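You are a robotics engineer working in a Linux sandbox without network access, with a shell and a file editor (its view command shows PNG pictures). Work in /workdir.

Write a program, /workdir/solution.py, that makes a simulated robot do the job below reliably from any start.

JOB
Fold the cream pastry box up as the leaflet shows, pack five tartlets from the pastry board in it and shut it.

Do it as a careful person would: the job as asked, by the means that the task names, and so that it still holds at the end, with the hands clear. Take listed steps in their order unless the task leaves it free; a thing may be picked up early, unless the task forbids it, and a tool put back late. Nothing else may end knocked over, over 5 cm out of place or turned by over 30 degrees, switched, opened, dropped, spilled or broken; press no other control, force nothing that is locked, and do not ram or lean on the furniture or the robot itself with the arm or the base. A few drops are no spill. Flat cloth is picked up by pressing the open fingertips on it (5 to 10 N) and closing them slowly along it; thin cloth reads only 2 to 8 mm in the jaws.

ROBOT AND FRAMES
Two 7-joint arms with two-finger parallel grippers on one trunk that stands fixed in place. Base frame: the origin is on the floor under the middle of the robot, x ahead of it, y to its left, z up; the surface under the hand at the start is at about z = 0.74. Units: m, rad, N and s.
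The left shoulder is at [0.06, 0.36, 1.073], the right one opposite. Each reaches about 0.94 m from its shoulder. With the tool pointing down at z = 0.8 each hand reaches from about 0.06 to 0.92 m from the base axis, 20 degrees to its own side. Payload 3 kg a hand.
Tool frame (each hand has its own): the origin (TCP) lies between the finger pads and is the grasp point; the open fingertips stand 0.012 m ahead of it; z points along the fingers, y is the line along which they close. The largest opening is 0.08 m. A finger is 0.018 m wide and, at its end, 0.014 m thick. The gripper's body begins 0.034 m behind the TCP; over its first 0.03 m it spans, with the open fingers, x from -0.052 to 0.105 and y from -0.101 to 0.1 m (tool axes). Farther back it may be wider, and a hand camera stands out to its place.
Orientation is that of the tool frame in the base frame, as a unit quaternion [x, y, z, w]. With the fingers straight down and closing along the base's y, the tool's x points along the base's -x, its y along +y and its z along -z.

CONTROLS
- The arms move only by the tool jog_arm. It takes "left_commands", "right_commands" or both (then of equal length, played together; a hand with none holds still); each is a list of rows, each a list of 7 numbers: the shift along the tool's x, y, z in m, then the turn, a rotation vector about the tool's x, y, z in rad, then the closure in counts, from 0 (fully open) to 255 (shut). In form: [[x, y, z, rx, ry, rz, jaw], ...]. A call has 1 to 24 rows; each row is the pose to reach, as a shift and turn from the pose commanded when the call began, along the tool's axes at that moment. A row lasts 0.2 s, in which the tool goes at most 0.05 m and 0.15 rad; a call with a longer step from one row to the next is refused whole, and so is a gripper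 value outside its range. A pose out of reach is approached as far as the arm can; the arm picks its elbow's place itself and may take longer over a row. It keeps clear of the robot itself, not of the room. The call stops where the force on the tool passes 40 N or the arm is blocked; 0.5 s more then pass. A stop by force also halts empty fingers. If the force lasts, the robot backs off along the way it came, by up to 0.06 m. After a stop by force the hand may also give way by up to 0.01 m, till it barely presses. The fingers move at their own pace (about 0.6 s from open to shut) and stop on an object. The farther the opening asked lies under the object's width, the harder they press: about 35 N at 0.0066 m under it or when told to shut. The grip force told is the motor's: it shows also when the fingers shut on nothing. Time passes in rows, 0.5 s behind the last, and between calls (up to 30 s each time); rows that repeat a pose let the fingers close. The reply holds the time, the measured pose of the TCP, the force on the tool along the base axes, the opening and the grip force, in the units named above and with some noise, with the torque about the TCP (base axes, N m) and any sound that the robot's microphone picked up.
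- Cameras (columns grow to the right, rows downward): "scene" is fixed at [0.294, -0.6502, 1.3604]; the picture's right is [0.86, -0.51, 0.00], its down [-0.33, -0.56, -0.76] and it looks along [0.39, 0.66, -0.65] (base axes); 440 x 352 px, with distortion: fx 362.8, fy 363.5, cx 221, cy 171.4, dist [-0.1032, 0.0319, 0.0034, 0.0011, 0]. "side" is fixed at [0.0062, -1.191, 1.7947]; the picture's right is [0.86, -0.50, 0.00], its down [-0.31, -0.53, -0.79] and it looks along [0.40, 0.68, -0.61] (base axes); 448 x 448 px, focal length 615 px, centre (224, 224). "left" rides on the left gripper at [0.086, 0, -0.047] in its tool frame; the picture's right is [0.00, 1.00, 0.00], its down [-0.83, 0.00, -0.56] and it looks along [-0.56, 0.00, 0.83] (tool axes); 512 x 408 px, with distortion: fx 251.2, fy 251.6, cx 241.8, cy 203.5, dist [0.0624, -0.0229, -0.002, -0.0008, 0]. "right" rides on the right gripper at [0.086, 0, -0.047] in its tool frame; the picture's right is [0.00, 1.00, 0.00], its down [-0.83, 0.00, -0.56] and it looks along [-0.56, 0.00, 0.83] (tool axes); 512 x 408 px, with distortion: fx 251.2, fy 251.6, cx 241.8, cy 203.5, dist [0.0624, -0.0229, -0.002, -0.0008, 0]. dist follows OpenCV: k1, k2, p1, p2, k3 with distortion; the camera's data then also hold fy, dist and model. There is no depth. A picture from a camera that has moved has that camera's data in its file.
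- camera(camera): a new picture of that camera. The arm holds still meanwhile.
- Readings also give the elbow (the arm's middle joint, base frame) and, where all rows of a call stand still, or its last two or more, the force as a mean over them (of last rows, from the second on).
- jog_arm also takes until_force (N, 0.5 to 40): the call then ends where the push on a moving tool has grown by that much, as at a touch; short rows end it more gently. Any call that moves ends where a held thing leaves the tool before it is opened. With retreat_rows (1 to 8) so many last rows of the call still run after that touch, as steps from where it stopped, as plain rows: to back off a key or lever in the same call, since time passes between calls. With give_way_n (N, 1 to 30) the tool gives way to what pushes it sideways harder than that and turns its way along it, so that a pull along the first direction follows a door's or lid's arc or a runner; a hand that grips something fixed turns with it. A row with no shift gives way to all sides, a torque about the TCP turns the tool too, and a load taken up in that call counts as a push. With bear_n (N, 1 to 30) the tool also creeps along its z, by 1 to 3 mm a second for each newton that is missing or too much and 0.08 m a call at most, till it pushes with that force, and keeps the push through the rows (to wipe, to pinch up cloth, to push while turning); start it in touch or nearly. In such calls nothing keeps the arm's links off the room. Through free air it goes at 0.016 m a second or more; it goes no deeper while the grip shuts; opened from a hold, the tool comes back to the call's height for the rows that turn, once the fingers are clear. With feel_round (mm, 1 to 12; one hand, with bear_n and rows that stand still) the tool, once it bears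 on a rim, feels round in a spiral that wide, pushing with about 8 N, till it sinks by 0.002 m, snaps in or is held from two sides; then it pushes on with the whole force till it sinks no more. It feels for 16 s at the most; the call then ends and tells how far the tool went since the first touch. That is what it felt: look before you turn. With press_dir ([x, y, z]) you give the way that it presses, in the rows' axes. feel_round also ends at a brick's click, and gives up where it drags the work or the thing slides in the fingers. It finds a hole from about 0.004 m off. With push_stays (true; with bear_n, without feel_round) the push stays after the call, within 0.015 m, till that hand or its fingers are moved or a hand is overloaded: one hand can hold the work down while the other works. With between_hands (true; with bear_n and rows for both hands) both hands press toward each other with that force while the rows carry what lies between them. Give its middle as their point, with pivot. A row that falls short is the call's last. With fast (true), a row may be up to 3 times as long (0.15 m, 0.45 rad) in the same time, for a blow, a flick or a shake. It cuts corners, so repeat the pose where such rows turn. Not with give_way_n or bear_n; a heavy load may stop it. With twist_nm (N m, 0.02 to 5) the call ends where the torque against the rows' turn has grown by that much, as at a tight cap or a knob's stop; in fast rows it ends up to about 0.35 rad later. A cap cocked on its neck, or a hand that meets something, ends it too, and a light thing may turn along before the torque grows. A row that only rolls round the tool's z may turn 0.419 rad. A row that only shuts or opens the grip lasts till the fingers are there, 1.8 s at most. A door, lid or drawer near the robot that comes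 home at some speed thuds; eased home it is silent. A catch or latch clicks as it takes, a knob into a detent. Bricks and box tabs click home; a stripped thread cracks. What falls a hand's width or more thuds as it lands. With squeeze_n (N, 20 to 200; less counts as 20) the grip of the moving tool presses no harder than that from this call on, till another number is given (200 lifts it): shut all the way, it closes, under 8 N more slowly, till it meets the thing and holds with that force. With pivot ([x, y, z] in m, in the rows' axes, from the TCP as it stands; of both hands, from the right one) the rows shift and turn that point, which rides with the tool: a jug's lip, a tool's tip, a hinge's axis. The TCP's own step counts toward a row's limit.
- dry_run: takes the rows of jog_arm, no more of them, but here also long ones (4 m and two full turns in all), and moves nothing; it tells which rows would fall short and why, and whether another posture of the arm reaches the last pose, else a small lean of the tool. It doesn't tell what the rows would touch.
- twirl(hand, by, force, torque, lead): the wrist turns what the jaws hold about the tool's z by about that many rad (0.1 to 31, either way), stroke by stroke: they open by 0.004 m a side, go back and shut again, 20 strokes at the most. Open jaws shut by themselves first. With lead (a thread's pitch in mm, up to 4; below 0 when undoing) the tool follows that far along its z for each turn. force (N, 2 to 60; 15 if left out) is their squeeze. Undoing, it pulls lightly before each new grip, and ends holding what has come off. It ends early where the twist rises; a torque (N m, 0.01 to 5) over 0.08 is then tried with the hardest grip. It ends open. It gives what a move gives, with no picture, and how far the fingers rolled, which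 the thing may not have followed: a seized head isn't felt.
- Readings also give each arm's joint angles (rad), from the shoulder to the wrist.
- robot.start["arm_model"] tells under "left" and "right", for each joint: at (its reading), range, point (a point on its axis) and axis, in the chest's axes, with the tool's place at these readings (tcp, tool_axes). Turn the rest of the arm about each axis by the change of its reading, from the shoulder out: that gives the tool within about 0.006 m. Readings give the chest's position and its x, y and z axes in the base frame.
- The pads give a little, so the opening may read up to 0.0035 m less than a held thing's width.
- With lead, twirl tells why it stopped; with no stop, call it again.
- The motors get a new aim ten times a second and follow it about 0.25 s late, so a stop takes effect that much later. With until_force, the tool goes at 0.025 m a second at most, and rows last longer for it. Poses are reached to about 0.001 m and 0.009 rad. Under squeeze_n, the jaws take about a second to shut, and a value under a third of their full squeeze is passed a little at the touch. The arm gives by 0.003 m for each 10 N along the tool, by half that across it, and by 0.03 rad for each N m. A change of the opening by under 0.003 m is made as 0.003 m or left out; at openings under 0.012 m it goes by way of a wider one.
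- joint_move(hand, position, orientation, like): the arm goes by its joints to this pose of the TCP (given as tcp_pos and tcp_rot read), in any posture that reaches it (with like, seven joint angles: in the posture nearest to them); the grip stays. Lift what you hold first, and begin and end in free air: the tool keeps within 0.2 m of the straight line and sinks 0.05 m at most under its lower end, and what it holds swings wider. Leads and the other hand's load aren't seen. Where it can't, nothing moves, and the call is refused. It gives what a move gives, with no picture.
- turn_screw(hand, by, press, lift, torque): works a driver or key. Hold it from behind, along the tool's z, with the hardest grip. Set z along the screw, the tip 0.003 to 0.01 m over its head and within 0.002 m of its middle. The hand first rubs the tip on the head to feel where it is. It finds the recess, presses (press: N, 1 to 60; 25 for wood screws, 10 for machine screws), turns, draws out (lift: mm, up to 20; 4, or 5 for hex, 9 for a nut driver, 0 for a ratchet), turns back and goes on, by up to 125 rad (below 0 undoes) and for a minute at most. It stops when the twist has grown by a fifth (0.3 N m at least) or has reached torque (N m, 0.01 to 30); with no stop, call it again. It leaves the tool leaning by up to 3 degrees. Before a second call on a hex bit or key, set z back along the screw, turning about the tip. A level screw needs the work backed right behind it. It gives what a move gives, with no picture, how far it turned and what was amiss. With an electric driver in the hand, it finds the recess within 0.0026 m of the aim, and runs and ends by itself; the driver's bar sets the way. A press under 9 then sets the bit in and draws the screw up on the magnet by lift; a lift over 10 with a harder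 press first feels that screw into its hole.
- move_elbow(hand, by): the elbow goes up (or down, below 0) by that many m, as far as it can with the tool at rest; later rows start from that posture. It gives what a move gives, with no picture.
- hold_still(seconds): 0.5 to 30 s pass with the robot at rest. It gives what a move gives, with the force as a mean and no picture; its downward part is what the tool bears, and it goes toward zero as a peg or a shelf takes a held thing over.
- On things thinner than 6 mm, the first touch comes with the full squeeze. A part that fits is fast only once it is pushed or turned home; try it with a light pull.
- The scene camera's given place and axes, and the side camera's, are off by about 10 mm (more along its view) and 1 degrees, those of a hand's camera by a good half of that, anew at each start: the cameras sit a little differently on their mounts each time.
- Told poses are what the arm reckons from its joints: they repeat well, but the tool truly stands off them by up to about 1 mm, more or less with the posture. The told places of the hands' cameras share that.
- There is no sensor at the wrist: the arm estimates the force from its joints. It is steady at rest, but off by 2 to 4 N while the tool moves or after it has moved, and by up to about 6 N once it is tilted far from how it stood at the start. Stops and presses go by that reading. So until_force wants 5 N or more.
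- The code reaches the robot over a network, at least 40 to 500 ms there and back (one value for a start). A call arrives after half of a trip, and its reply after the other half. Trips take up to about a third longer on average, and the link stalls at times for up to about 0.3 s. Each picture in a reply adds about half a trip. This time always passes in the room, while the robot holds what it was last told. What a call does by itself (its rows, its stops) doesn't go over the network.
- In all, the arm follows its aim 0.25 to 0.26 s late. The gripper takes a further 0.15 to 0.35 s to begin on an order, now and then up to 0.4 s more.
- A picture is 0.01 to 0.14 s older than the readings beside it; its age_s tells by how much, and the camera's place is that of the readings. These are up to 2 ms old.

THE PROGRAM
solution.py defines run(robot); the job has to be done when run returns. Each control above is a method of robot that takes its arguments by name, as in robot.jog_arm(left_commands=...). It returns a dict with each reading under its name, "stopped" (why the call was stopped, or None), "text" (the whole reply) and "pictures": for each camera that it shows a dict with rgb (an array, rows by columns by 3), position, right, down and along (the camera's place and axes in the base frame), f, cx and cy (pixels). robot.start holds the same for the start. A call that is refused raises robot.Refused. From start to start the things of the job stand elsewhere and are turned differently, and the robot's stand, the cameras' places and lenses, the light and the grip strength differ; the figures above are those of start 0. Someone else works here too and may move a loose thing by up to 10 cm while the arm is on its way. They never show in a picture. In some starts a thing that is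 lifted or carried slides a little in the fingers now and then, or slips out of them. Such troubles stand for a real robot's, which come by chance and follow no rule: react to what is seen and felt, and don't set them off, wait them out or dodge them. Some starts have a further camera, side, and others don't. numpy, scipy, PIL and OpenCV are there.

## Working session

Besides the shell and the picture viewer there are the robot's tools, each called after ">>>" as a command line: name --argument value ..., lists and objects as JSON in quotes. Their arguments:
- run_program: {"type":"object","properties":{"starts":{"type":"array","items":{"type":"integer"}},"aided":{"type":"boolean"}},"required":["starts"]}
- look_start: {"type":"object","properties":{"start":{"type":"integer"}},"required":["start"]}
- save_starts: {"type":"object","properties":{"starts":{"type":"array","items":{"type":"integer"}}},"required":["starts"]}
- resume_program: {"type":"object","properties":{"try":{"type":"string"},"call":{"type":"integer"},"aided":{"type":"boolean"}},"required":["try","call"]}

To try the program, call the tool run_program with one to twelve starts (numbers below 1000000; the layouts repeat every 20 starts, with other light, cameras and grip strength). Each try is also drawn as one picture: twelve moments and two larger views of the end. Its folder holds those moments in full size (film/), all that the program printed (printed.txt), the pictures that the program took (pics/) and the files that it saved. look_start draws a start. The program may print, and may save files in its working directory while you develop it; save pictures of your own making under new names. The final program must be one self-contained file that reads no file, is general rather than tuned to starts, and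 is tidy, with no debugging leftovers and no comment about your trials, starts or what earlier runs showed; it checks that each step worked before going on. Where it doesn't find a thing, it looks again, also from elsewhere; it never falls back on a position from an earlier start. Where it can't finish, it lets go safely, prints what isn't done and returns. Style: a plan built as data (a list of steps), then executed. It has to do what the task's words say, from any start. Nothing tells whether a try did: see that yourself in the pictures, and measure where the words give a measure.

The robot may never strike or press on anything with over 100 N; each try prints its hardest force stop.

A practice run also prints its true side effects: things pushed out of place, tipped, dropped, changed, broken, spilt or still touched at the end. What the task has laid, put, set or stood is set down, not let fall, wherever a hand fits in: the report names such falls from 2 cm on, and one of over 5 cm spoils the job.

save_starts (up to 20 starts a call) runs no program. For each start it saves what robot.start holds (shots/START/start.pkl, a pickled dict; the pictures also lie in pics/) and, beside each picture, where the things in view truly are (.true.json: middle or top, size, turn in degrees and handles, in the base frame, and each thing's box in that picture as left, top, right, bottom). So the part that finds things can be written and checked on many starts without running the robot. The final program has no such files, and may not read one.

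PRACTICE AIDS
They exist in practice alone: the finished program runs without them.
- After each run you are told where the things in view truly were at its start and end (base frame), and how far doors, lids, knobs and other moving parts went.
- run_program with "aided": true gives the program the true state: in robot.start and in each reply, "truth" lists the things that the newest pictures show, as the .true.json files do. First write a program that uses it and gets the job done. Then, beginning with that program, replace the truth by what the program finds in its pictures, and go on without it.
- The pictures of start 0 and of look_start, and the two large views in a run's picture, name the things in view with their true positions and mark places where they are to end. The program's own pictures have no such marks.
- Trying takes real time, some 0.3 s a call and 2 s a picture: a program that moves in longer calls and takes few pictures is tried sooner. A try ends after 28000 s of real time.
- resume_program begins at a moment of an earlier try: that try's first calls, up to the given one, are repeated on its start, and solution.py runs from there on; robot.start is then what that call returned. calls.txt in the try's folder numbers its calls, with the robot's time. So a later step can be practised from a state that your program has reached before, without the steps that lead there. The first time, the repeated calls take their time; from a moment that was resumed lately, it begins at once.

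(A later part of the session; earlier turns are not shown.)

```bash
cd /workdir; ls; cat lib0.py
```

```text
cfg.py
clr.py
e.py
e2.py
e3.py
f.sh
g.sh
kin.py
lib0.py
mk.py
ops.py
pics
runs
shots
show.sh
sim.py
solution.py
start0
state.txt
t1.py
tk.py
tmp
tools.py
x.py
import numpy as np, json, time
from scipy.spatial.transform import Rotation as Rot
from PIL import Image
np.set_printoptions(suppress=True,linewidth=160)
HANDS=('left','right')
def log(*a):
    with open('log.txt','a') as f: print(*a,file=f)
def unit(v):
    v=np.array(v,float); return v/np.linalg.norm(v)
def frame(z,y=None,x=None):
    z=unit(z)
    if y is not None:
        x=unit(np.cross(y,z))
    else:
        x=np.array(x,float); x=unit(x-z*(x@z))
    return np.column_stack([x,np.cross(z,x),z])
def rz(d): return Rot.from_euler('z',d,degrees=True).as_matrix()
def ry(d): return Rot.from_euler('y',d,degrees=True).as_matrix()
def rx(d): return Rot.from_euler('x',d,degrees=True).as_matrix()
def jawof(gap): return float(np.clip(255*(1-gap/0.08),0,255))
CAMP=np.array([0.086,0,-0.047]); CAMR=np.array([[0,1,0],[-0.828,0,-0.561],[-0.561,0,0.828]]).T
def campose(pos,target,right):
    z=unit(np.array(target)-pos); x=np.array(right,float); x=unit(x-z*(x@z)); C=np.column_stack([x,np.cross(z,x),z])
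    R=Rot.from_matrix(C@CAMR.T).as_matrix()
    return np.array(pos)-R@CAMP,R
class Arms:
    def __init__(s,robot):
        s.r=robot; s.last=robot.start; s.p={}; s.R={}; s.jaw={}; s.parts={}; s.n=0
        for h in HANDS:
            s.sync(h); s.jaw[h]=jawof(robot.start[h+'_finger_gap'])
        s.note(robot.start)
        if STATE and abs(STATE['t']-robot.start['time_s'])<0.11:
            for h in HANDS: s.p[h]=np.array(STATE['p'][h]); s.R[h]=np.array(STATE['R'][h]); s.jaw[h]=STATE['jaw'][h]
            log('state restored')
    def keep(s):
        with open('state.txt','a') as f: print(json.dumps(dict(t=s.last['time_s'],p={h:s.p[h].tolist() for h in HANDS},R={h:s.R[h].tolist() for h in HANDS},jaw=s.jaw,q={h:s.last[h+'_joint angles'] for h in HANDS})),file=f)
    def note(s,r):
        s.fresh=[]
        for t in r.get('truth') or []:
            n=t['name'].replace('cream pastry box','').strip() or 'box'
            s.parts[n]=t; s.fresh.append(n)
    def angles(s):
        b=s.parts['box']
        sh=lambda n:''.join(w[0] for w in n.split()).upper() if ' ' in n else n
        return f"box {b['centre']} {b['yaw']} t{b['tilt']} "+' '.join(f"{sh(n)}={s.parts[n]['now']:.0f}" for n in sorted(s.fresh) if abs(s.parts[n].get('now',0))>0.6)
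    def sync(s,h):
        s.p[h]=np.array(s.last[h+'_tcp_pos']); s.R[h]=Rot.from_quat(s.last[h+'_tcp_rot']).as_matrix()
    def cam(s,c):
        r=s.r.camera(camera=c); s.note(r); return r['pictures'][c]
    def play(s,paths,tag='',depth=0,**kw):
        """paths: hand -> list of (p,R,jaw)"""
        n=max(len(v) for v in paths.values())
        paths={h:list(v)+[v[-1]]*(n-len(v)) for h,v in paths.items()}
        for k in range(0,n,24):
            args={h+'_commands':[[float(a) for a in (*(s.R[h].T@(q-s.p[h])),*Rot.from_matrix(s.R[h].T@Q).as_rotvec(),j)] for q,Q,j in v[k:k+24]] for h,v in paths.items()}
            s.last=s.r.jog_arm(**args,**kw); s.note(s.last); s.n+=1
            for h,v in paths.items(): s.p[h],s.R[h],s.jaw[h]=v[k:k+24][-1]
            extra=[l for l in s.last['text'].split('\n') if not l.startswith(('time_s','left_','right_','chest','left joints','right joints'))]
            msg=f"[{s.last['time_s']:.1f}] {tag} "
            for h in paths:
                e=(np.array(s.last[h+'_tcp_pos'])-s.p[h])*1000
                er=np.degrees(Rot.from_matrix(s.R[h].T@Rot.from_quat(s.last[h+'_tcp_rot']).as_matrix()).magnitude())
                msg+=f"{h[0]}: e{np.round(e,1)} {er:.1f} F{np.array(s.last[h+'_ft_force'])} g{s.last[h+'_finger_gap']*1000:.1f} "
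            log(msg,'|',s.angles() if s.fresh else '',*[e.split(';')[0] for e in extra if 'so far' not in e])
            if s.last['stopped'] or any('short' in l or 'reach' in l for l in extra):
                for h in paths: s.sync(h)
                s.keep()
                if 'left the tool' in (s.last['stopped'] or '') and depth<4: return s.play({h:s.line(h,[v[-1]]*2,0.005) for h,v in paths.items()},tag+'+',depth+1,**kw)
                if not kw.get('until_force'): raise SystemExit
                break
            s.keep()
        return s.last
    def line(s,h,way,step=0.04,rstep=0.14):
        out=[]; p0,R0,j0=s.p[h],s.R[h],s.jaw[h]
        for w in way:
            p=np.array(w[0],float); R=R0 if len(w)<2 or w[1] is None else w[1]; j=j0 if len(w)<3 else w[2]
            rv=Rot.from_matrix(R0.T@R).as_rotvec()
            n=int(max(1,np.ceil(np.linalg.norm(p-p0)/step),np.ceil(np.linalg.norm(rv)/rstep)))
            out+=[(p0+(p-p0)*i/n,R0@Rot.from_rotvec(rv*i/n).as_matrix(),j) for i in range(1,n+1)]
            p0,R0,j0=p,R,j
        return out
    def go(s,h,p,R=None,jaw=None,step=0.04,tag='',**kw):
        return s.play({h:s.line(h,[(p,R,s.jaw[h] if jaw is None else jaw)],step)},tag,**kw)
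    def via(s,h,way,step=0.04,tag='',**kw):
        return s.play({h:s.line(h,way,step)},tag,**kw)
    def still(s,t=0.6,tag=''):
        r=s.r.hold_still(seconds=t); s.note(r); s.last=r; s.keep()
        log(f"[{r['time_s']:.1f}] still {tag}",'L',r.get('left_mean force'),'R',r.get('right_mean force'),s.angles() if s.fresh else '')
        return r
FLAT={'box':(0,0),'right side':(96.5,0),'left side':(-96.5,0),'back wall':(0,74),'front wall':(0,-74),'lid':(0,122),'wall top':(0,-122),'inner wall':(0,-129),'lid flap':(0,260)}
def boxpose(A):
    """least-squares pose from the true pivots that lie on the table"""
    P=[];Q=[]
    for n,q in FLAT.items():
        if n not in A.fresh: continue
        t=A.parts[n]; p=t.get('pivot',t['centre'])
        if p[2]<0.7435: P.append(p[:2]);Q.append(np.array(q)/1000)
    P=np.array(P);Q=np.array(Q);b=A.parts['box']
    yaw=b['yaw']
    if len(P)>3:
        p=P-P.mean(0);q=Q-Q.mean(0)
        y=np.degrees(np.arctan2((q[:,0]*p[:,1]-q[:,1]*p[:,0]).sum(),(p*q).sum()))
        yaw+=np.clip((y-yaw+180)%360-180,-0.5,0.5)
    B=rz(yaw); o=P.mean(0)-B[:2,:2]@Q.mean(0)
    return np.array([*o,0.74]),B
Z=np.array([0,0,1.])
def snap(robot,fn):
    if type(robot).__name__=='Sim': robot.save('tmp/'+fn+'.pkl')
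```

```bash
cd /workdir; cat ops.py
```

```text
X=np.array([1.,0,0]); Y=np.array([0,1.,0])
cosd=lambda a:np.cos(np.radians(a)); sind=lambda a:np.sin(np.radians(a))
TIP,HALF=12.0,8.5
PARK={'right':((0.62,-0.42,0.92),[-1.25,0.65,1.22,2.11,-0.78,0.94,-1.16]),'left':((0.60,0.06,0.92),[-0.19,0.52,0.75,1.93,-0.46,0.87,-0.77])}
class Job:
    def __init__(s,robot):
        s.A=Arms(robot); s.look()
    def look(s):
        s.o,s.B=boxpose(s.A)
    def pose(s,pt,across,side,gap,lean=0,tilt=0,pad=0):
        """pt (box mm): the low point of the tips' middle, or of the pad on the +across (pad=1) / -across (pad=-1) side"""
        T=Rot.from_rotvec(np.cross(across,Z)*np.radians(tilt)).as_matrix()
        z=T@(-Z*cosd(lean)-side*sind(lean)); x=T@(side*cosd(lean)-Z*sind(lean))
        p=np.array(pt,float)-T@across*pad*gap/2-z*TIP+Z*HALF*abs(sind(lean))
        return s.o+s.B@p/1000,s.B@frame(z,x=x),jawof(gap/1000)
    def az(s,h,R):
        a=np.degrees(np.arctan2(R[1,0],R[0,0])); lo=70 if h=='right' else -70
        return (a-lo)%360+lo
    def route(s,h,goal,safe=0.86):
        A=s.A; p0,R0=A.p[h],A.R[h]; p,R,j=goal
        a=np.array([*p0[:2],max(p0[2],safe)]); b=np.array([*p[:2],max(p[2],safe)])
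        way=[(a,R0,A.jaw[h])] if a[2]>p0[2]+1e-4 else []
        a0,a1=s.az(h,R0),s.az(h,R)
        if abs(a1-a0)>120: m=(a0+a1)/2; way.append(((a+b)/2,frame(-Z,x=[cosd(m),sind(m),0]),j))
        return A.line(h,way+[(b,R,j),(p,R,j)],0.045)
    def move(s,tag='',**goals):
        return s.A.play({h:s.route(h,g) for h,g in goals.items()},tag)
    def park(s,h):
        return (np.array(PARK[h][0]),frame(-Z,x=[0,1 if h=='left' else -1,0]),0)
    def home(s,h):
        A=s.A; p,R,_=s.park(h)
        A.last=A.r.joint_move(hand=h,position=p.tolist(),orientation=Rot.from_matrix(R).as_quat().tolist(),like=PARK[h][1]); A.note(A.last); A.sync(h); A.keep()
        log('home',h,A.last[h+'_joint angles'],A.last[h+'_tcp_pos'])
    def hold(s,h,xy,across,side,gap,lean,press=10):
        A=s.A
        s.move('to hold',**{h:s.pose((*xy,9),across,side,gap,lean)})
        A.via(h,[s.pose((*xy,3-press),across,side,gap,lean)],step=0.003,tag='hold')
    def brace(s,h,u,d=7):
        s.A.go(h,s.A.p[h]+s.B@u*d/1000,step=0.004,tag='brace'); s.look()
    def lift(s,h,dz=0.012):
        s.A.go(h,s.A.p[h]+Z*(dz+0.01),step=0.008,tag='lift')
    def angle(s,name,default=None):
        A=s.A
        if name in A.fresh: return A.parts[name]['now']
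        log('no truth for',name); return default
    def err(s,h): return s.B.T@(np.array(s.A.last[h+'_tcp_pos'])-s.A.p[h])*1000
    def dwell(s,t): s.A.still(t)
    def seat(s,h,at,u,r,z,give):
        """pad against the edge at r until the arm gives by `give`; returns the depth"""
        A=s.A; e=s.err(h); z-=e[2]; d=give+1
        A.via(h,[at(r+5,max(z,0)+3),at(r+4,z),at(r-d,z-1)],step=0.003,tag='in')
        for k in range(3):
            miss=give-(s.err(h)-e)@u
            if abs(miss)<0.7: break
            d+=miss*1.4; A.via(h,[at(r-d,z-1)],step=0.003,tag='in+')
        return d,e
    def crack(s,h,name,hinge,u,side,L,give=4.3,top=25,lean=0):
        A=s.A; hinge=np.array([*hinge,0.])
        at=lambda r,z:s.pose(hinge+u*r+Z*z,u,side,80,lean,-2.5,pad=1)
        s.move('to edge',**{h:at(L+8,8)})
        for z in (-1.2,-2,0.8,-1.2,-2):
            s.look(); d,e=s.seat(h,at,u,L,z,give)
            cuts=np.linspace(0,top,1+round(L*top/900)+0)
            for a,b in zip(cuts,cuts[1:]):
                A.via(h,[at(L*cosd(t)-d-min(1,t/10),L*sind(t)-e[2]) for t in np.linspace(a,b,7)[1:]],tag=f'arc{b:.0f}')
                held=(s.err(h)-e)@u
                if held<1.2: break
                d+=np.clip(give-held,-1.5,1.5)
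            if held>1.2: s.dwell(2)
            A.via(h,[at(L+6,L*sind(top)-8),at(L+8,8)],step=0.01,tag='release')
            if held>1.2: return True
        raise SystemExit
    def raise_panel(s,h,name,hinge,u,side,L,lean=20,give=4,top=50,gap=80,over=False):
        A=s.A; hinge=np.array([*hinge,0.]); s.look(); rest=0 if over else s.angle(name,8)
        at=lambda r,z:s.pose(hinge+u*r+Z*z,u,side,gap,lean,-12 if over else -2.5,pad=1)
        (s.move('to edge',**{h:at(L+8,8)}) if over else A.via(h,[at(L+8,8)],tag='regrip')); z=-6 if over else max(2.5,L*sind(rest)-7)
        d,e=s.seat(h,at,u,L*cosd(rest),z,give)
        A.via(h,[at(L*cosd(t)-d*np.clip((60-t)/35,0.25,1),z+L*(sind(t)-sind(rest))-e[2]) for t in np.linspace(rest,top,int(L/8)+3)[1:]],tag=f'arc{top}')
        s.look()
    def push_panel(s,h,hinge,u,side,L,start,end,lean=20):
        A=s.A; hinge=np.array([*hinge,0.]); r=L-9; s.look()
        at=lambda r,z:s.pose(hinge+u*r+Z*z,u,side,80,lean,-2.5,pad=1)
        s.move('to push',**{h:at(L+4,L*sind(start)+4)})
        A.via(h,[at(L+3,L*sind(start)-11)]+[at(L*cosd(t)+1.5-max(0,60-t)/10,L*sind(t)-9) if t<=90 else at(r*cosd(t)+1.5*sind(t),1.5+r*sind(t)-1.5*cosd(t)) for t in np.linspace(start,end,int((end-start)/6))],step=0.008,tag=f'push{end}')
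        s.dwell(6)
        A.via(h,[at(r*cosd(end)+8,r*sind(end)+10),at(4,L+2),at(22,L+14)],step=0.012,tag='off')
    def sides(s):
        A=s.A; s.look(); s.hold('left',(0,-40),X,-Y,80,22,12)
        for sx in (1,-1):
            n='right side' if sx>0 else 'left side'
            s.brace('left',X*sx,6 if sx>0 else 9)
            if sx<0: s.crack('right',n,(96.5*sx,22),X*sx,Y,48,lean=3)
            s.raise_panel('right',n,(96.5*sx,22),X*sx,Y,48,10,top=72,over=sx>0); s.dwell(3)
            A.via(h:='right',[(A.p[h]+s.B@X*sx*0.03,),(A.p[h]+s.B@X*sx*0.03+Z*0.03,)],step=0.012,tag='release')
        s.move(right=s.pose((0,60,120),X,Y,80,20)); s.lift('left'); s.look(); s.hold('left',(0,-108),X,-Y,80,20,10)
        for sx in (-1,1): s.push_panel('right',(96.5*sx,-20),X*sx,Y,48,36,139,20)
    def ear(s,h,sx,sy,end=138,lean=0,z=20):
        A=s.A; u=X*sx; side=Y*sy
        at=lambda x,y,z=z:s.pose((sx*x,sy*y,z),u,side,80,lean,0,pad=1)
        def on(f):
            if f<=90: r=42+6*f/90; hx=98+2*f/90; return at(hx-r*sind(f)+1.5*cosd(f),71+r*cosd(f)+1.5*sind(f)+8.7)
            r=34+4*(f-90)/60; return at(100.5-r*sind(f)/0.98+1.5*cosd(f)-14,71+r*cosd(f)+1.5*sind(f)+8.7)
        s.look(); s.move('to ear',**{h:at(114,121.7,40)})
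        A.via(h,[at(114,121.7)]+[on(f) for f in (*range(0,91,15),*np.linspace(105,end,5))],step=0.008,tag='ear sweep'); s.dwell(4)
        A.via(h,[on(f) for f in (130,110,90,70)]+[(on(70)[0]+Z*0.055,)],step=0.015,tag='ear off')
    def yaw(s): return np.degrees(np.arctan2(s.B[1,0],s.B[0,0]))%360
    def drag(s,d):
        A=s.A; h='right'; d=np.array([*d,0.]); b=s.B.T
        s.hold(h,(b@(-d*1000*0.12))[:2],b@X,b@-Y,80,20,press=4)
        A.play({h:A.line(h,[(A.p[h]+d/0.82,)],0.006)},'drag')
        s.lift(h); s.look()
    def swing(s,a):
        A=s.A; h='right'; sx=np.sign(a); u=X*sx
        at=lambda r,z:s.pose((sx*r,215,z),u,Y,80,10,-2.5,pad=1)
        s.move('to swing',**{h:at(141,10)})
        A.via(h,[at(140,4),at(139,1.3),at(132,1.3)],step=0.003,tag='in')
        c=s.o+s.B@np.array([0,-0.04,0]); p,R=A.p[h],A.R[h]
        A.play({h:[(c+rz(t)@(p-c),rz(t)@R,0) for t in np.linspace(0,a,int(abs(a)/2)+2)[1:]]},'swing')
        A.via(h,[(A.p[h]+rz(a)@s.B@u*0.005,),(A.p[h]+rz(a)@s.B@u*0.005+Z*0.02,)],step=0.01,tag='off'); s.look()
    def place(s,goal=(0.60,-0.205)):
        for k in range(8):
            d=np.array(goal)-s.o[:2]; a=180-s.yaw(); n=np.linalg.norm(d); log('place',d,a)
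            if n>(0.012 if abs(a)<3 else 0.03): s.drag(d*min(1,0.16/n))
            elif abs(a)>=3: s.swing(np.clip(a,-35,35))
            else: break
        s.move(right=s.park('right'))
    def pinch(s,h,sx,y,side,lean=15,r=27,ang=78):
        """take a side wall; at(ang, up, gap) is the hold with the wall at that angle and its foot lifted by up"""
        A=s.A; s.look(); at=lambda ang,up=0,g=0,r=r:s.pose((sx*(96.5+r*cosd(ang)-up*up/386),y,1.5+r*sind(ang)+up),X*sx,side,g,lean,ang-90)
        s.move('to pinch',**{h:at(ang,0,44,70)})
        A.via(h,[at(ang,0,44)],step=0.015,tag='down'); A.play({h:[at(ang,0,g) for g in(30,20,12,0,0,0)]},'pinch')
        return at
    def front_up(s,shift=0.07):
        A=s.A; h='left'; grip=s.pinch('right',-1,45,Y,20); up=50
        at=lambda y,z,l=22:s.pose((-62,y-8.7*cosd(l),z-17*sind(l)),X,-Y,12,l)
        A.play({'right':[grip(78+12*k/6,up*k/6) for k in range(1,7)],h:s.route(h,at(-188,60))},'tip up')
        A.via(h,[at(-186,26),at(-170.5,26)],step=0.01,tag='under')
        A.play({'right':[grip(90-16*k/8,up*(1-k/8)) for k in range(1,9)],h:[at(-170.5+13*(k/8)**1.6,26+k/2) for k in range(1,9)]},'lower')
        r=lambda t:89-t/18
        for ts in((24,28,32,36),(42,48,56,64),(72,80,86)):
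            A.via(h,[at(-74-(r(t)*cosd(t)+1.5*sind(t)),1.5+r(t)*sind(t)) for t in ts],step=0.012,tag='wall up')
        s.dwell(3)
        A.via(h,[at(-125,72),at(-170,72),at(-175,110)],step=0.012,tag='release')
        s.o=s.o-s.B@Y*shift
        A.play({'right':A.line('right',[grip(74)],0.012),h:A.line(h,[at(-175,110)],0.012)},'shift')
        return grip
    def chain(s,f,w,i,r):
        """point on the outer face, r along the inner wall, and its direction"""
        p=np.array([-74,1.5])
        for L,a in((48,f),(7,f+w),(r,f+w+i)): p=p+L*np.array([-cosd(a),sind(a)])
        return p-1.5*np.array([sind(a),cosd(a)]),a
    def tuck(s,grip,x=53,dy=0,dz=0,rep=lambda t:0):
        A=s.A; h='left'; s.o=s.o+0*Z
        at=lambda y,z,gap,t=0:s.pose((x,y+dy,z+dz),Y,X,gap,0,t,pad=1)
        def back(y,z,t,gap=12): return at(y-14*cosd(t),z-14*sind(t),gap,t)
        s.move('to tuck',left=back(-168,48,22))
        A.via(h,[back(-155,50,22),back(-140,62,22),back(-125,74,22),back(-108,84,22)],step=0.008,tag='raise'); rep('raise')
        A.play({'right':A.line('right',[grip(90)],0.01),h:[back(-108+3*k,84+k,22) for k in range(1,4)]},'side'); rep('side')
        for f,w,t in((90,0,22),(90,20,18),(90,40,12),(90,60,6),(90,80,0)):
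            p,a=s.chain(f,w,0,36); A.via(h,[back(*p,t,12+max(0,w-20)/2)],step=0.006,tag=f'roll{w}'); rep(w)
        for i in(10,25,40,55):
            p,a=s.chain(90,90,i,36); y=p[0]-(6 if i<20 else 0); A.via(h,[at(y,p[1],y+76.5)]*2,step=0.005,tag=f'down{i}'); rep(90+i)
    def squeeze(s,x=53,dy=0,dz=0,rep=lambda t:0,way=((-49,12,27),(-52,8,24),(-57,8,19),(-62,9,13),(-66,10,8),(-70.5,10,0),(-70.5,10,0),(-66.5,9,8),(-65.5,8,10),(-64,8,13),(-56,10,29))):
        A=s.A; h='left'
        at=lambda y,z,gap,t=0:s.pose((x,y+dy,z+dz),Y,X,gap,0,t,pad=1)
        for w in way: A.via(h,[at(*w)]*2,step=0.004,tag=f'squeeze{w}'); rep(w)
        A.via(h,[at(-56,80,29)],step=0.02,tag='up'); rep('up')
    def turned(s,g,c,axis,a,d=(0,0,0)):
        """pose g turned by a degrees about the box-frame axis through c, then shifted by d"""
        T=Rot.from_rotvec(s.B@axis*np.radians(a)).as_matrix(); c=s.o+s.B@np.array(c)/1000
        return c+T@(g[0]-c)+s.B@np.array(d)/1000,T@g[1],g[2]
    def front(s,gap,z=14): return s.pose((53,-70.5,z),Y,X,gap)
    def carry(s,goal,yaw=180):
        A=s.A; A.go('left',A.p['left']+Z*0.004,tag='up'); s.o=np.array([*goal,s.o[2]]); s.B=rz(yaw)
        A.via('left',[s.front(0,18),s.front(0)],step=0.012,tag='carry')
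    def lid_up(s,x=-55):
        A=s.A; h='right'; L=226
        at=lambda y,z,t,gap=36,pad=1:s.pose((x,y,z),Y,-X,gap,0,t,pad=pad)
        end=lambda b,r=L:np.array([74+r*cosd(b),1.5+r*sind(b)])
        tip=lambda a:s.turned(s.front(0),(0,-75.5,0),X,a)
        A.play({'left':[tip(a) for a in(2,4,6,7)],h:s.route(h,at(315,40,-28,80))},'tip')
        A.via(h,[at(312,12,-28,80),at(291,12,-28,80)],step=0.008,tag='under')
        A.play({'left':[tip(a) for a in(6,5,4,3,2,1,0)]},'catch')
        lean=lambda b:28*np.clip((75-b)/45,0,1)
        up=lambda b:at(*(end(b)+(1.5*sind(b)-16*sind(lean(b))-lean(b)/20,-16*cosd(lean(b)))),-lean(b),np.clip(110-b,36,80))
        A.via(h,[up(b) for b in range(10,91,5)],step=0.02,tag='lid up')
        down=lambda b:at(*(end(b,212)+(-1.5*sind(b),1.5)),0,40,-1)
        A.via(h,[down(b) for b in(*range(75,0,-8),2)],step=0.03,tag='lid back'); s.dwell(3)
        A.via(h,[down(b) for b in(8,16,26)],step=0.03,tag='off')
    def hold_lid(s,x,y,z): return s.pose((x,y,z),X,-Y,80,22)
    def wing(s,sx,end=152):
        A=s.A; h='right'; u=X*sx; L=40; r=31; hold=lambda z:s.hold_lid(0,152,z)
        at=lambda r,z,t=0,l=12:s.pose((sx*(92+r),224,z),u,Y,80,l,t,pad=1)
        lean=lambda t:26*np.clip((85-t)/50,0,1)
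        arc=lambda t:at(L*cosd(t)+1.5*sind(t)-10*sind(lean(t))-lean(t)/9,1.5+L*sind(t)-10*cosd(lean(t)),-lean(t)) if t<=90 else at(r*cosd(t)+1.5*sind(t),1.5+r*sind(t)-1.5*cosd(t))
        s.move('to wing',left=hold(40),right=at(L+18,30,-26)); A.via(h,[at(L+10,3,-26),arc(15)],step=0.008,tag='under')
        A.play({'left':A.line('left',[hold(19)],0.008)+[hold(z) for z in range(16,-8,-3)]},'catch')
        A.via(h,[arc(t) for t in range(20,91,5)],step=0.008,tag='wing up')
        A.via(h,[arc(t) for t in np.linspace(98,end,9)],step=0.008,tag='wing over'); s.dwell(6)
        A.via(h,[at(r*cosd(end)+8,r*sind(end)+10),at(4,L+2),at(22,L+14)],step=0.012,tag='off')
        A.via('left',[hold(40)],step=0.008,tag='lift')
    def flap(s,end=106):
        A=s.A; h='right'; L=40; r=31; hold=lambda z:s.hold_lid(20,176,z)
        at=lambda r,z,l=24:s.pose((-20,260+r+8.7*cosd(l),z-17*sind(l)),X,Y,12,l)
        arc=lambda t:at(L*cosd(t)+1.5*sind(t)-4-np.clip(80-t,0,45)/12,1.5+L*sind(t)-9) if t<=66 else at(r*cosd(t)+1.5*sind(t),1.5+r*sind(t)-1.5*cosd(t))
        s.move('to flap',left=hold(45),right=at(L+14,50)); A.via(h,[at(L+12,13),arc(30)],step=0.008,tag='under')
        A.play({'left':A.line('left',[hold(22)],0.008)+[hold(z) for z in range(19,-8,-3)]},'catch')
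        A.via(h,[arc(t) for t in range(36,end+1,5)],step=0.008,tag='flap over'); s.dwell(3)
        A.via(h,[at(25,35),at(35,60)],step=0.012,tag='off')
        A.via('left',[hold(45)],step=0.008,tag='lift')
```

```bash
cd /workdir; for f in e.py e2.py e3.py mk.py show.sh g.sh f.sh tk.py; do echo "=== $f"; cat $f; done
```

```text
=== e.py
exec(open('ops.py').read())
def run(robot):
    J=Job(robot); A=J.A
    J.place((0.485,-0.205)); J.sides()
    J.ear('right',1,1); J.ear('right',-1,1)
    J.move(left=J.pose((0,-150,120),X,-Y,80,0),right=J.pose((0,135,120),X,Y,80,10)); J.look()
    J.hold('right',(0,110),X,Y,80,15,press=7)
    J.ear('left',1,-1,132); J.ear('left',-1,-1,132,lean=8)
    J.lift('right'); J.move(right=J.pose((0,36,100),X,Y,80,2),left=J.pose((0,-160,120),X,-Y,80,0))
    snap(robot,'ears')
=== e2.py
exec(open('ops.py').read())
VIEW=dict(eye=(0.45,-0.05,0.12),at=(0,-0.07,0.05))
def run(robot):
    J=Job(robot); A=J.A
    grip=J.front_up(); J.tuck(grip); snap(robot,'tucked')
=== e3.py
exec(open('ops.py').read())
VIEW=dict(eye=(0.45,0.2,0.15),at=(0,0.14,0.06))
def run(robot):
    s=Job(robot); A=s.A
    s.move(left=s.front(30,60)); A.via('left',[s.front(30)]+[s.front(0)]*4,step=0.015,tag='take')
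    s.carry((0.56,-0.10)); s.lid_up()
    A.via('left',[s.front(30)]*3+[s.front(30,70)],step=0.02,tag='let go'); snap(robot,'lidup')
    for sx in(-1,1): s.look(); s.wing(sx)
    s.look(); s.flap(); snap(robot,'wings')
=== mk.py
"""mk.py script [try call]: assemble solution.py from lib0 + script (+ the commanded pose at a resumed call)"""
import sys,json,glob
st=None
if len(sys.argv)>2:
    d='runs/'+sys.argv[2]; t=[float(l.split()[1]) for l in open(d+'/calls.txt') if l.split()[0]==sys.argv[3]][0]
    for f in glob.glob(d+'/**/state.txt',recursive=True):
        for l in open(f):
            j=json.loads(l)
            if j['t']<=t+0.11: st=j
    if st: print('state at',st['t'],'for',t); st['t']=t
open('solution.py','w').write(f'STATE={st!r}\n'+open('lib0.py').read()+open(sys.argv[1]).read().replace("exec(open('ops.py').read())",open('ops.py').read()))
=== show.sh
#!/bin/bash
d=${D:-$(ls -dt runs/*/ | head -1)}; echo $d; cat $(find $d -name log.txt) | sed 's/, 0.74[0-2]\]/]/; s/  */ /g; s/ g80.0//; s/ t0//; s/box //' | grep -vE "${V:-XXX}" | cut -c1-${W:-260}
=== g.sh
#!/bin/bash
python3 t1.py "$@" | sed 's/[LR][BF]E=[0-9]* //g; s/[LR]S=[0-9]* //g; s/\(FW\|WT\|IW\)=[0-9]* //g; s/L.pad.|\(front\|inner\) wall [0-9]*,* *//g; s/, 0.74[12]\]/]/; s/ g80.0//; s/finger/f/g' | grep -vE "${V:-XXX}" | cut -c1-${W:-230}
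=== f.sh
#!/bin/bash
python3 t1.py "$@" | sed 's/| box [^t]*t/t/; s/[LR].\(pad\|finger\).|\(box\|lid\|back wall\) [0-9]*,* *//g' | grep -E "CLEAR|REACH|FORCE|body|cam|block|${G:-XXX}" | cut -c1-250
=== tk.py
"""tuck study on my model"""
import sys,time,numpy as np
STATE=None
exec(open('lib0.py').read())
OUT=[]
def log(*a): OUT.append(' '.join(str(x) for x in a))
from sim import Sim
exec(open('ops.py').read())
def setup(S=79,E=73,FW=39,mu=1,keep=0.65,tau=1.2,hard=0.0,X0=0.6,fast=True,**rests):
    r=Sim((X0,-0.15),180,rests=dict(S=S,FE=E,BE=80,FW=FW,**rests),fast=fast,mu=mu,keep=keep,tau=tau,hard=hard)
    for h in HANDS: r.start=r.joint_move(h,PARK[h][0],Rot.from_matrix(frame(-Z,x=[0,1 if h=='left' else -1,0])).as_quat(),PARK[h][1])
    return r,Job(r)
def ang(r):
    g=lambda n:np.degrees(r.d.joint(n).qpos[0])
    return np.array([g(n) for n in('front wall','wall top','inner wall','right front ear','left front ear','right side','left side')])
def trial(dy=0,dz=0,verbose=False,way=None,**kw):
    r,J=setup(**kw); A=J.A; worst=[0,0]
    grip=J.pinch('right',-1,45,Y,20); A.via('right',[grip(72)])
    def rep(t):
        a=ang(r); f=r.force('left'); worst[0]=max(worst[0],np.linalg.norm(f)); worst[1]=max(worst[1],a[3],a[4])
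        if verbose: print(t,np.round(a).astype(int),int(a[:3].sum()),np.round(J.B.T@f,0),round(r.d.joint('left_a').qpos[0]*2000,1),OUT[-1].split('RS=')[-1][3:200].replace('R.pada|left side','').replace('R.padb|left side',''))
    v=verbose; verbose=False; J.tuck(grip,dy=dy,dz=dz,rep=rep); verbose=v; J.squeeze(dy=dy,dz=dz,rep=rep,**({'way':way} if way else {}))
    return r,np.round(ang(r)),np.round(worst)
if __name__=='__main__':
    exec(open(sys.argv[1]).read())
```

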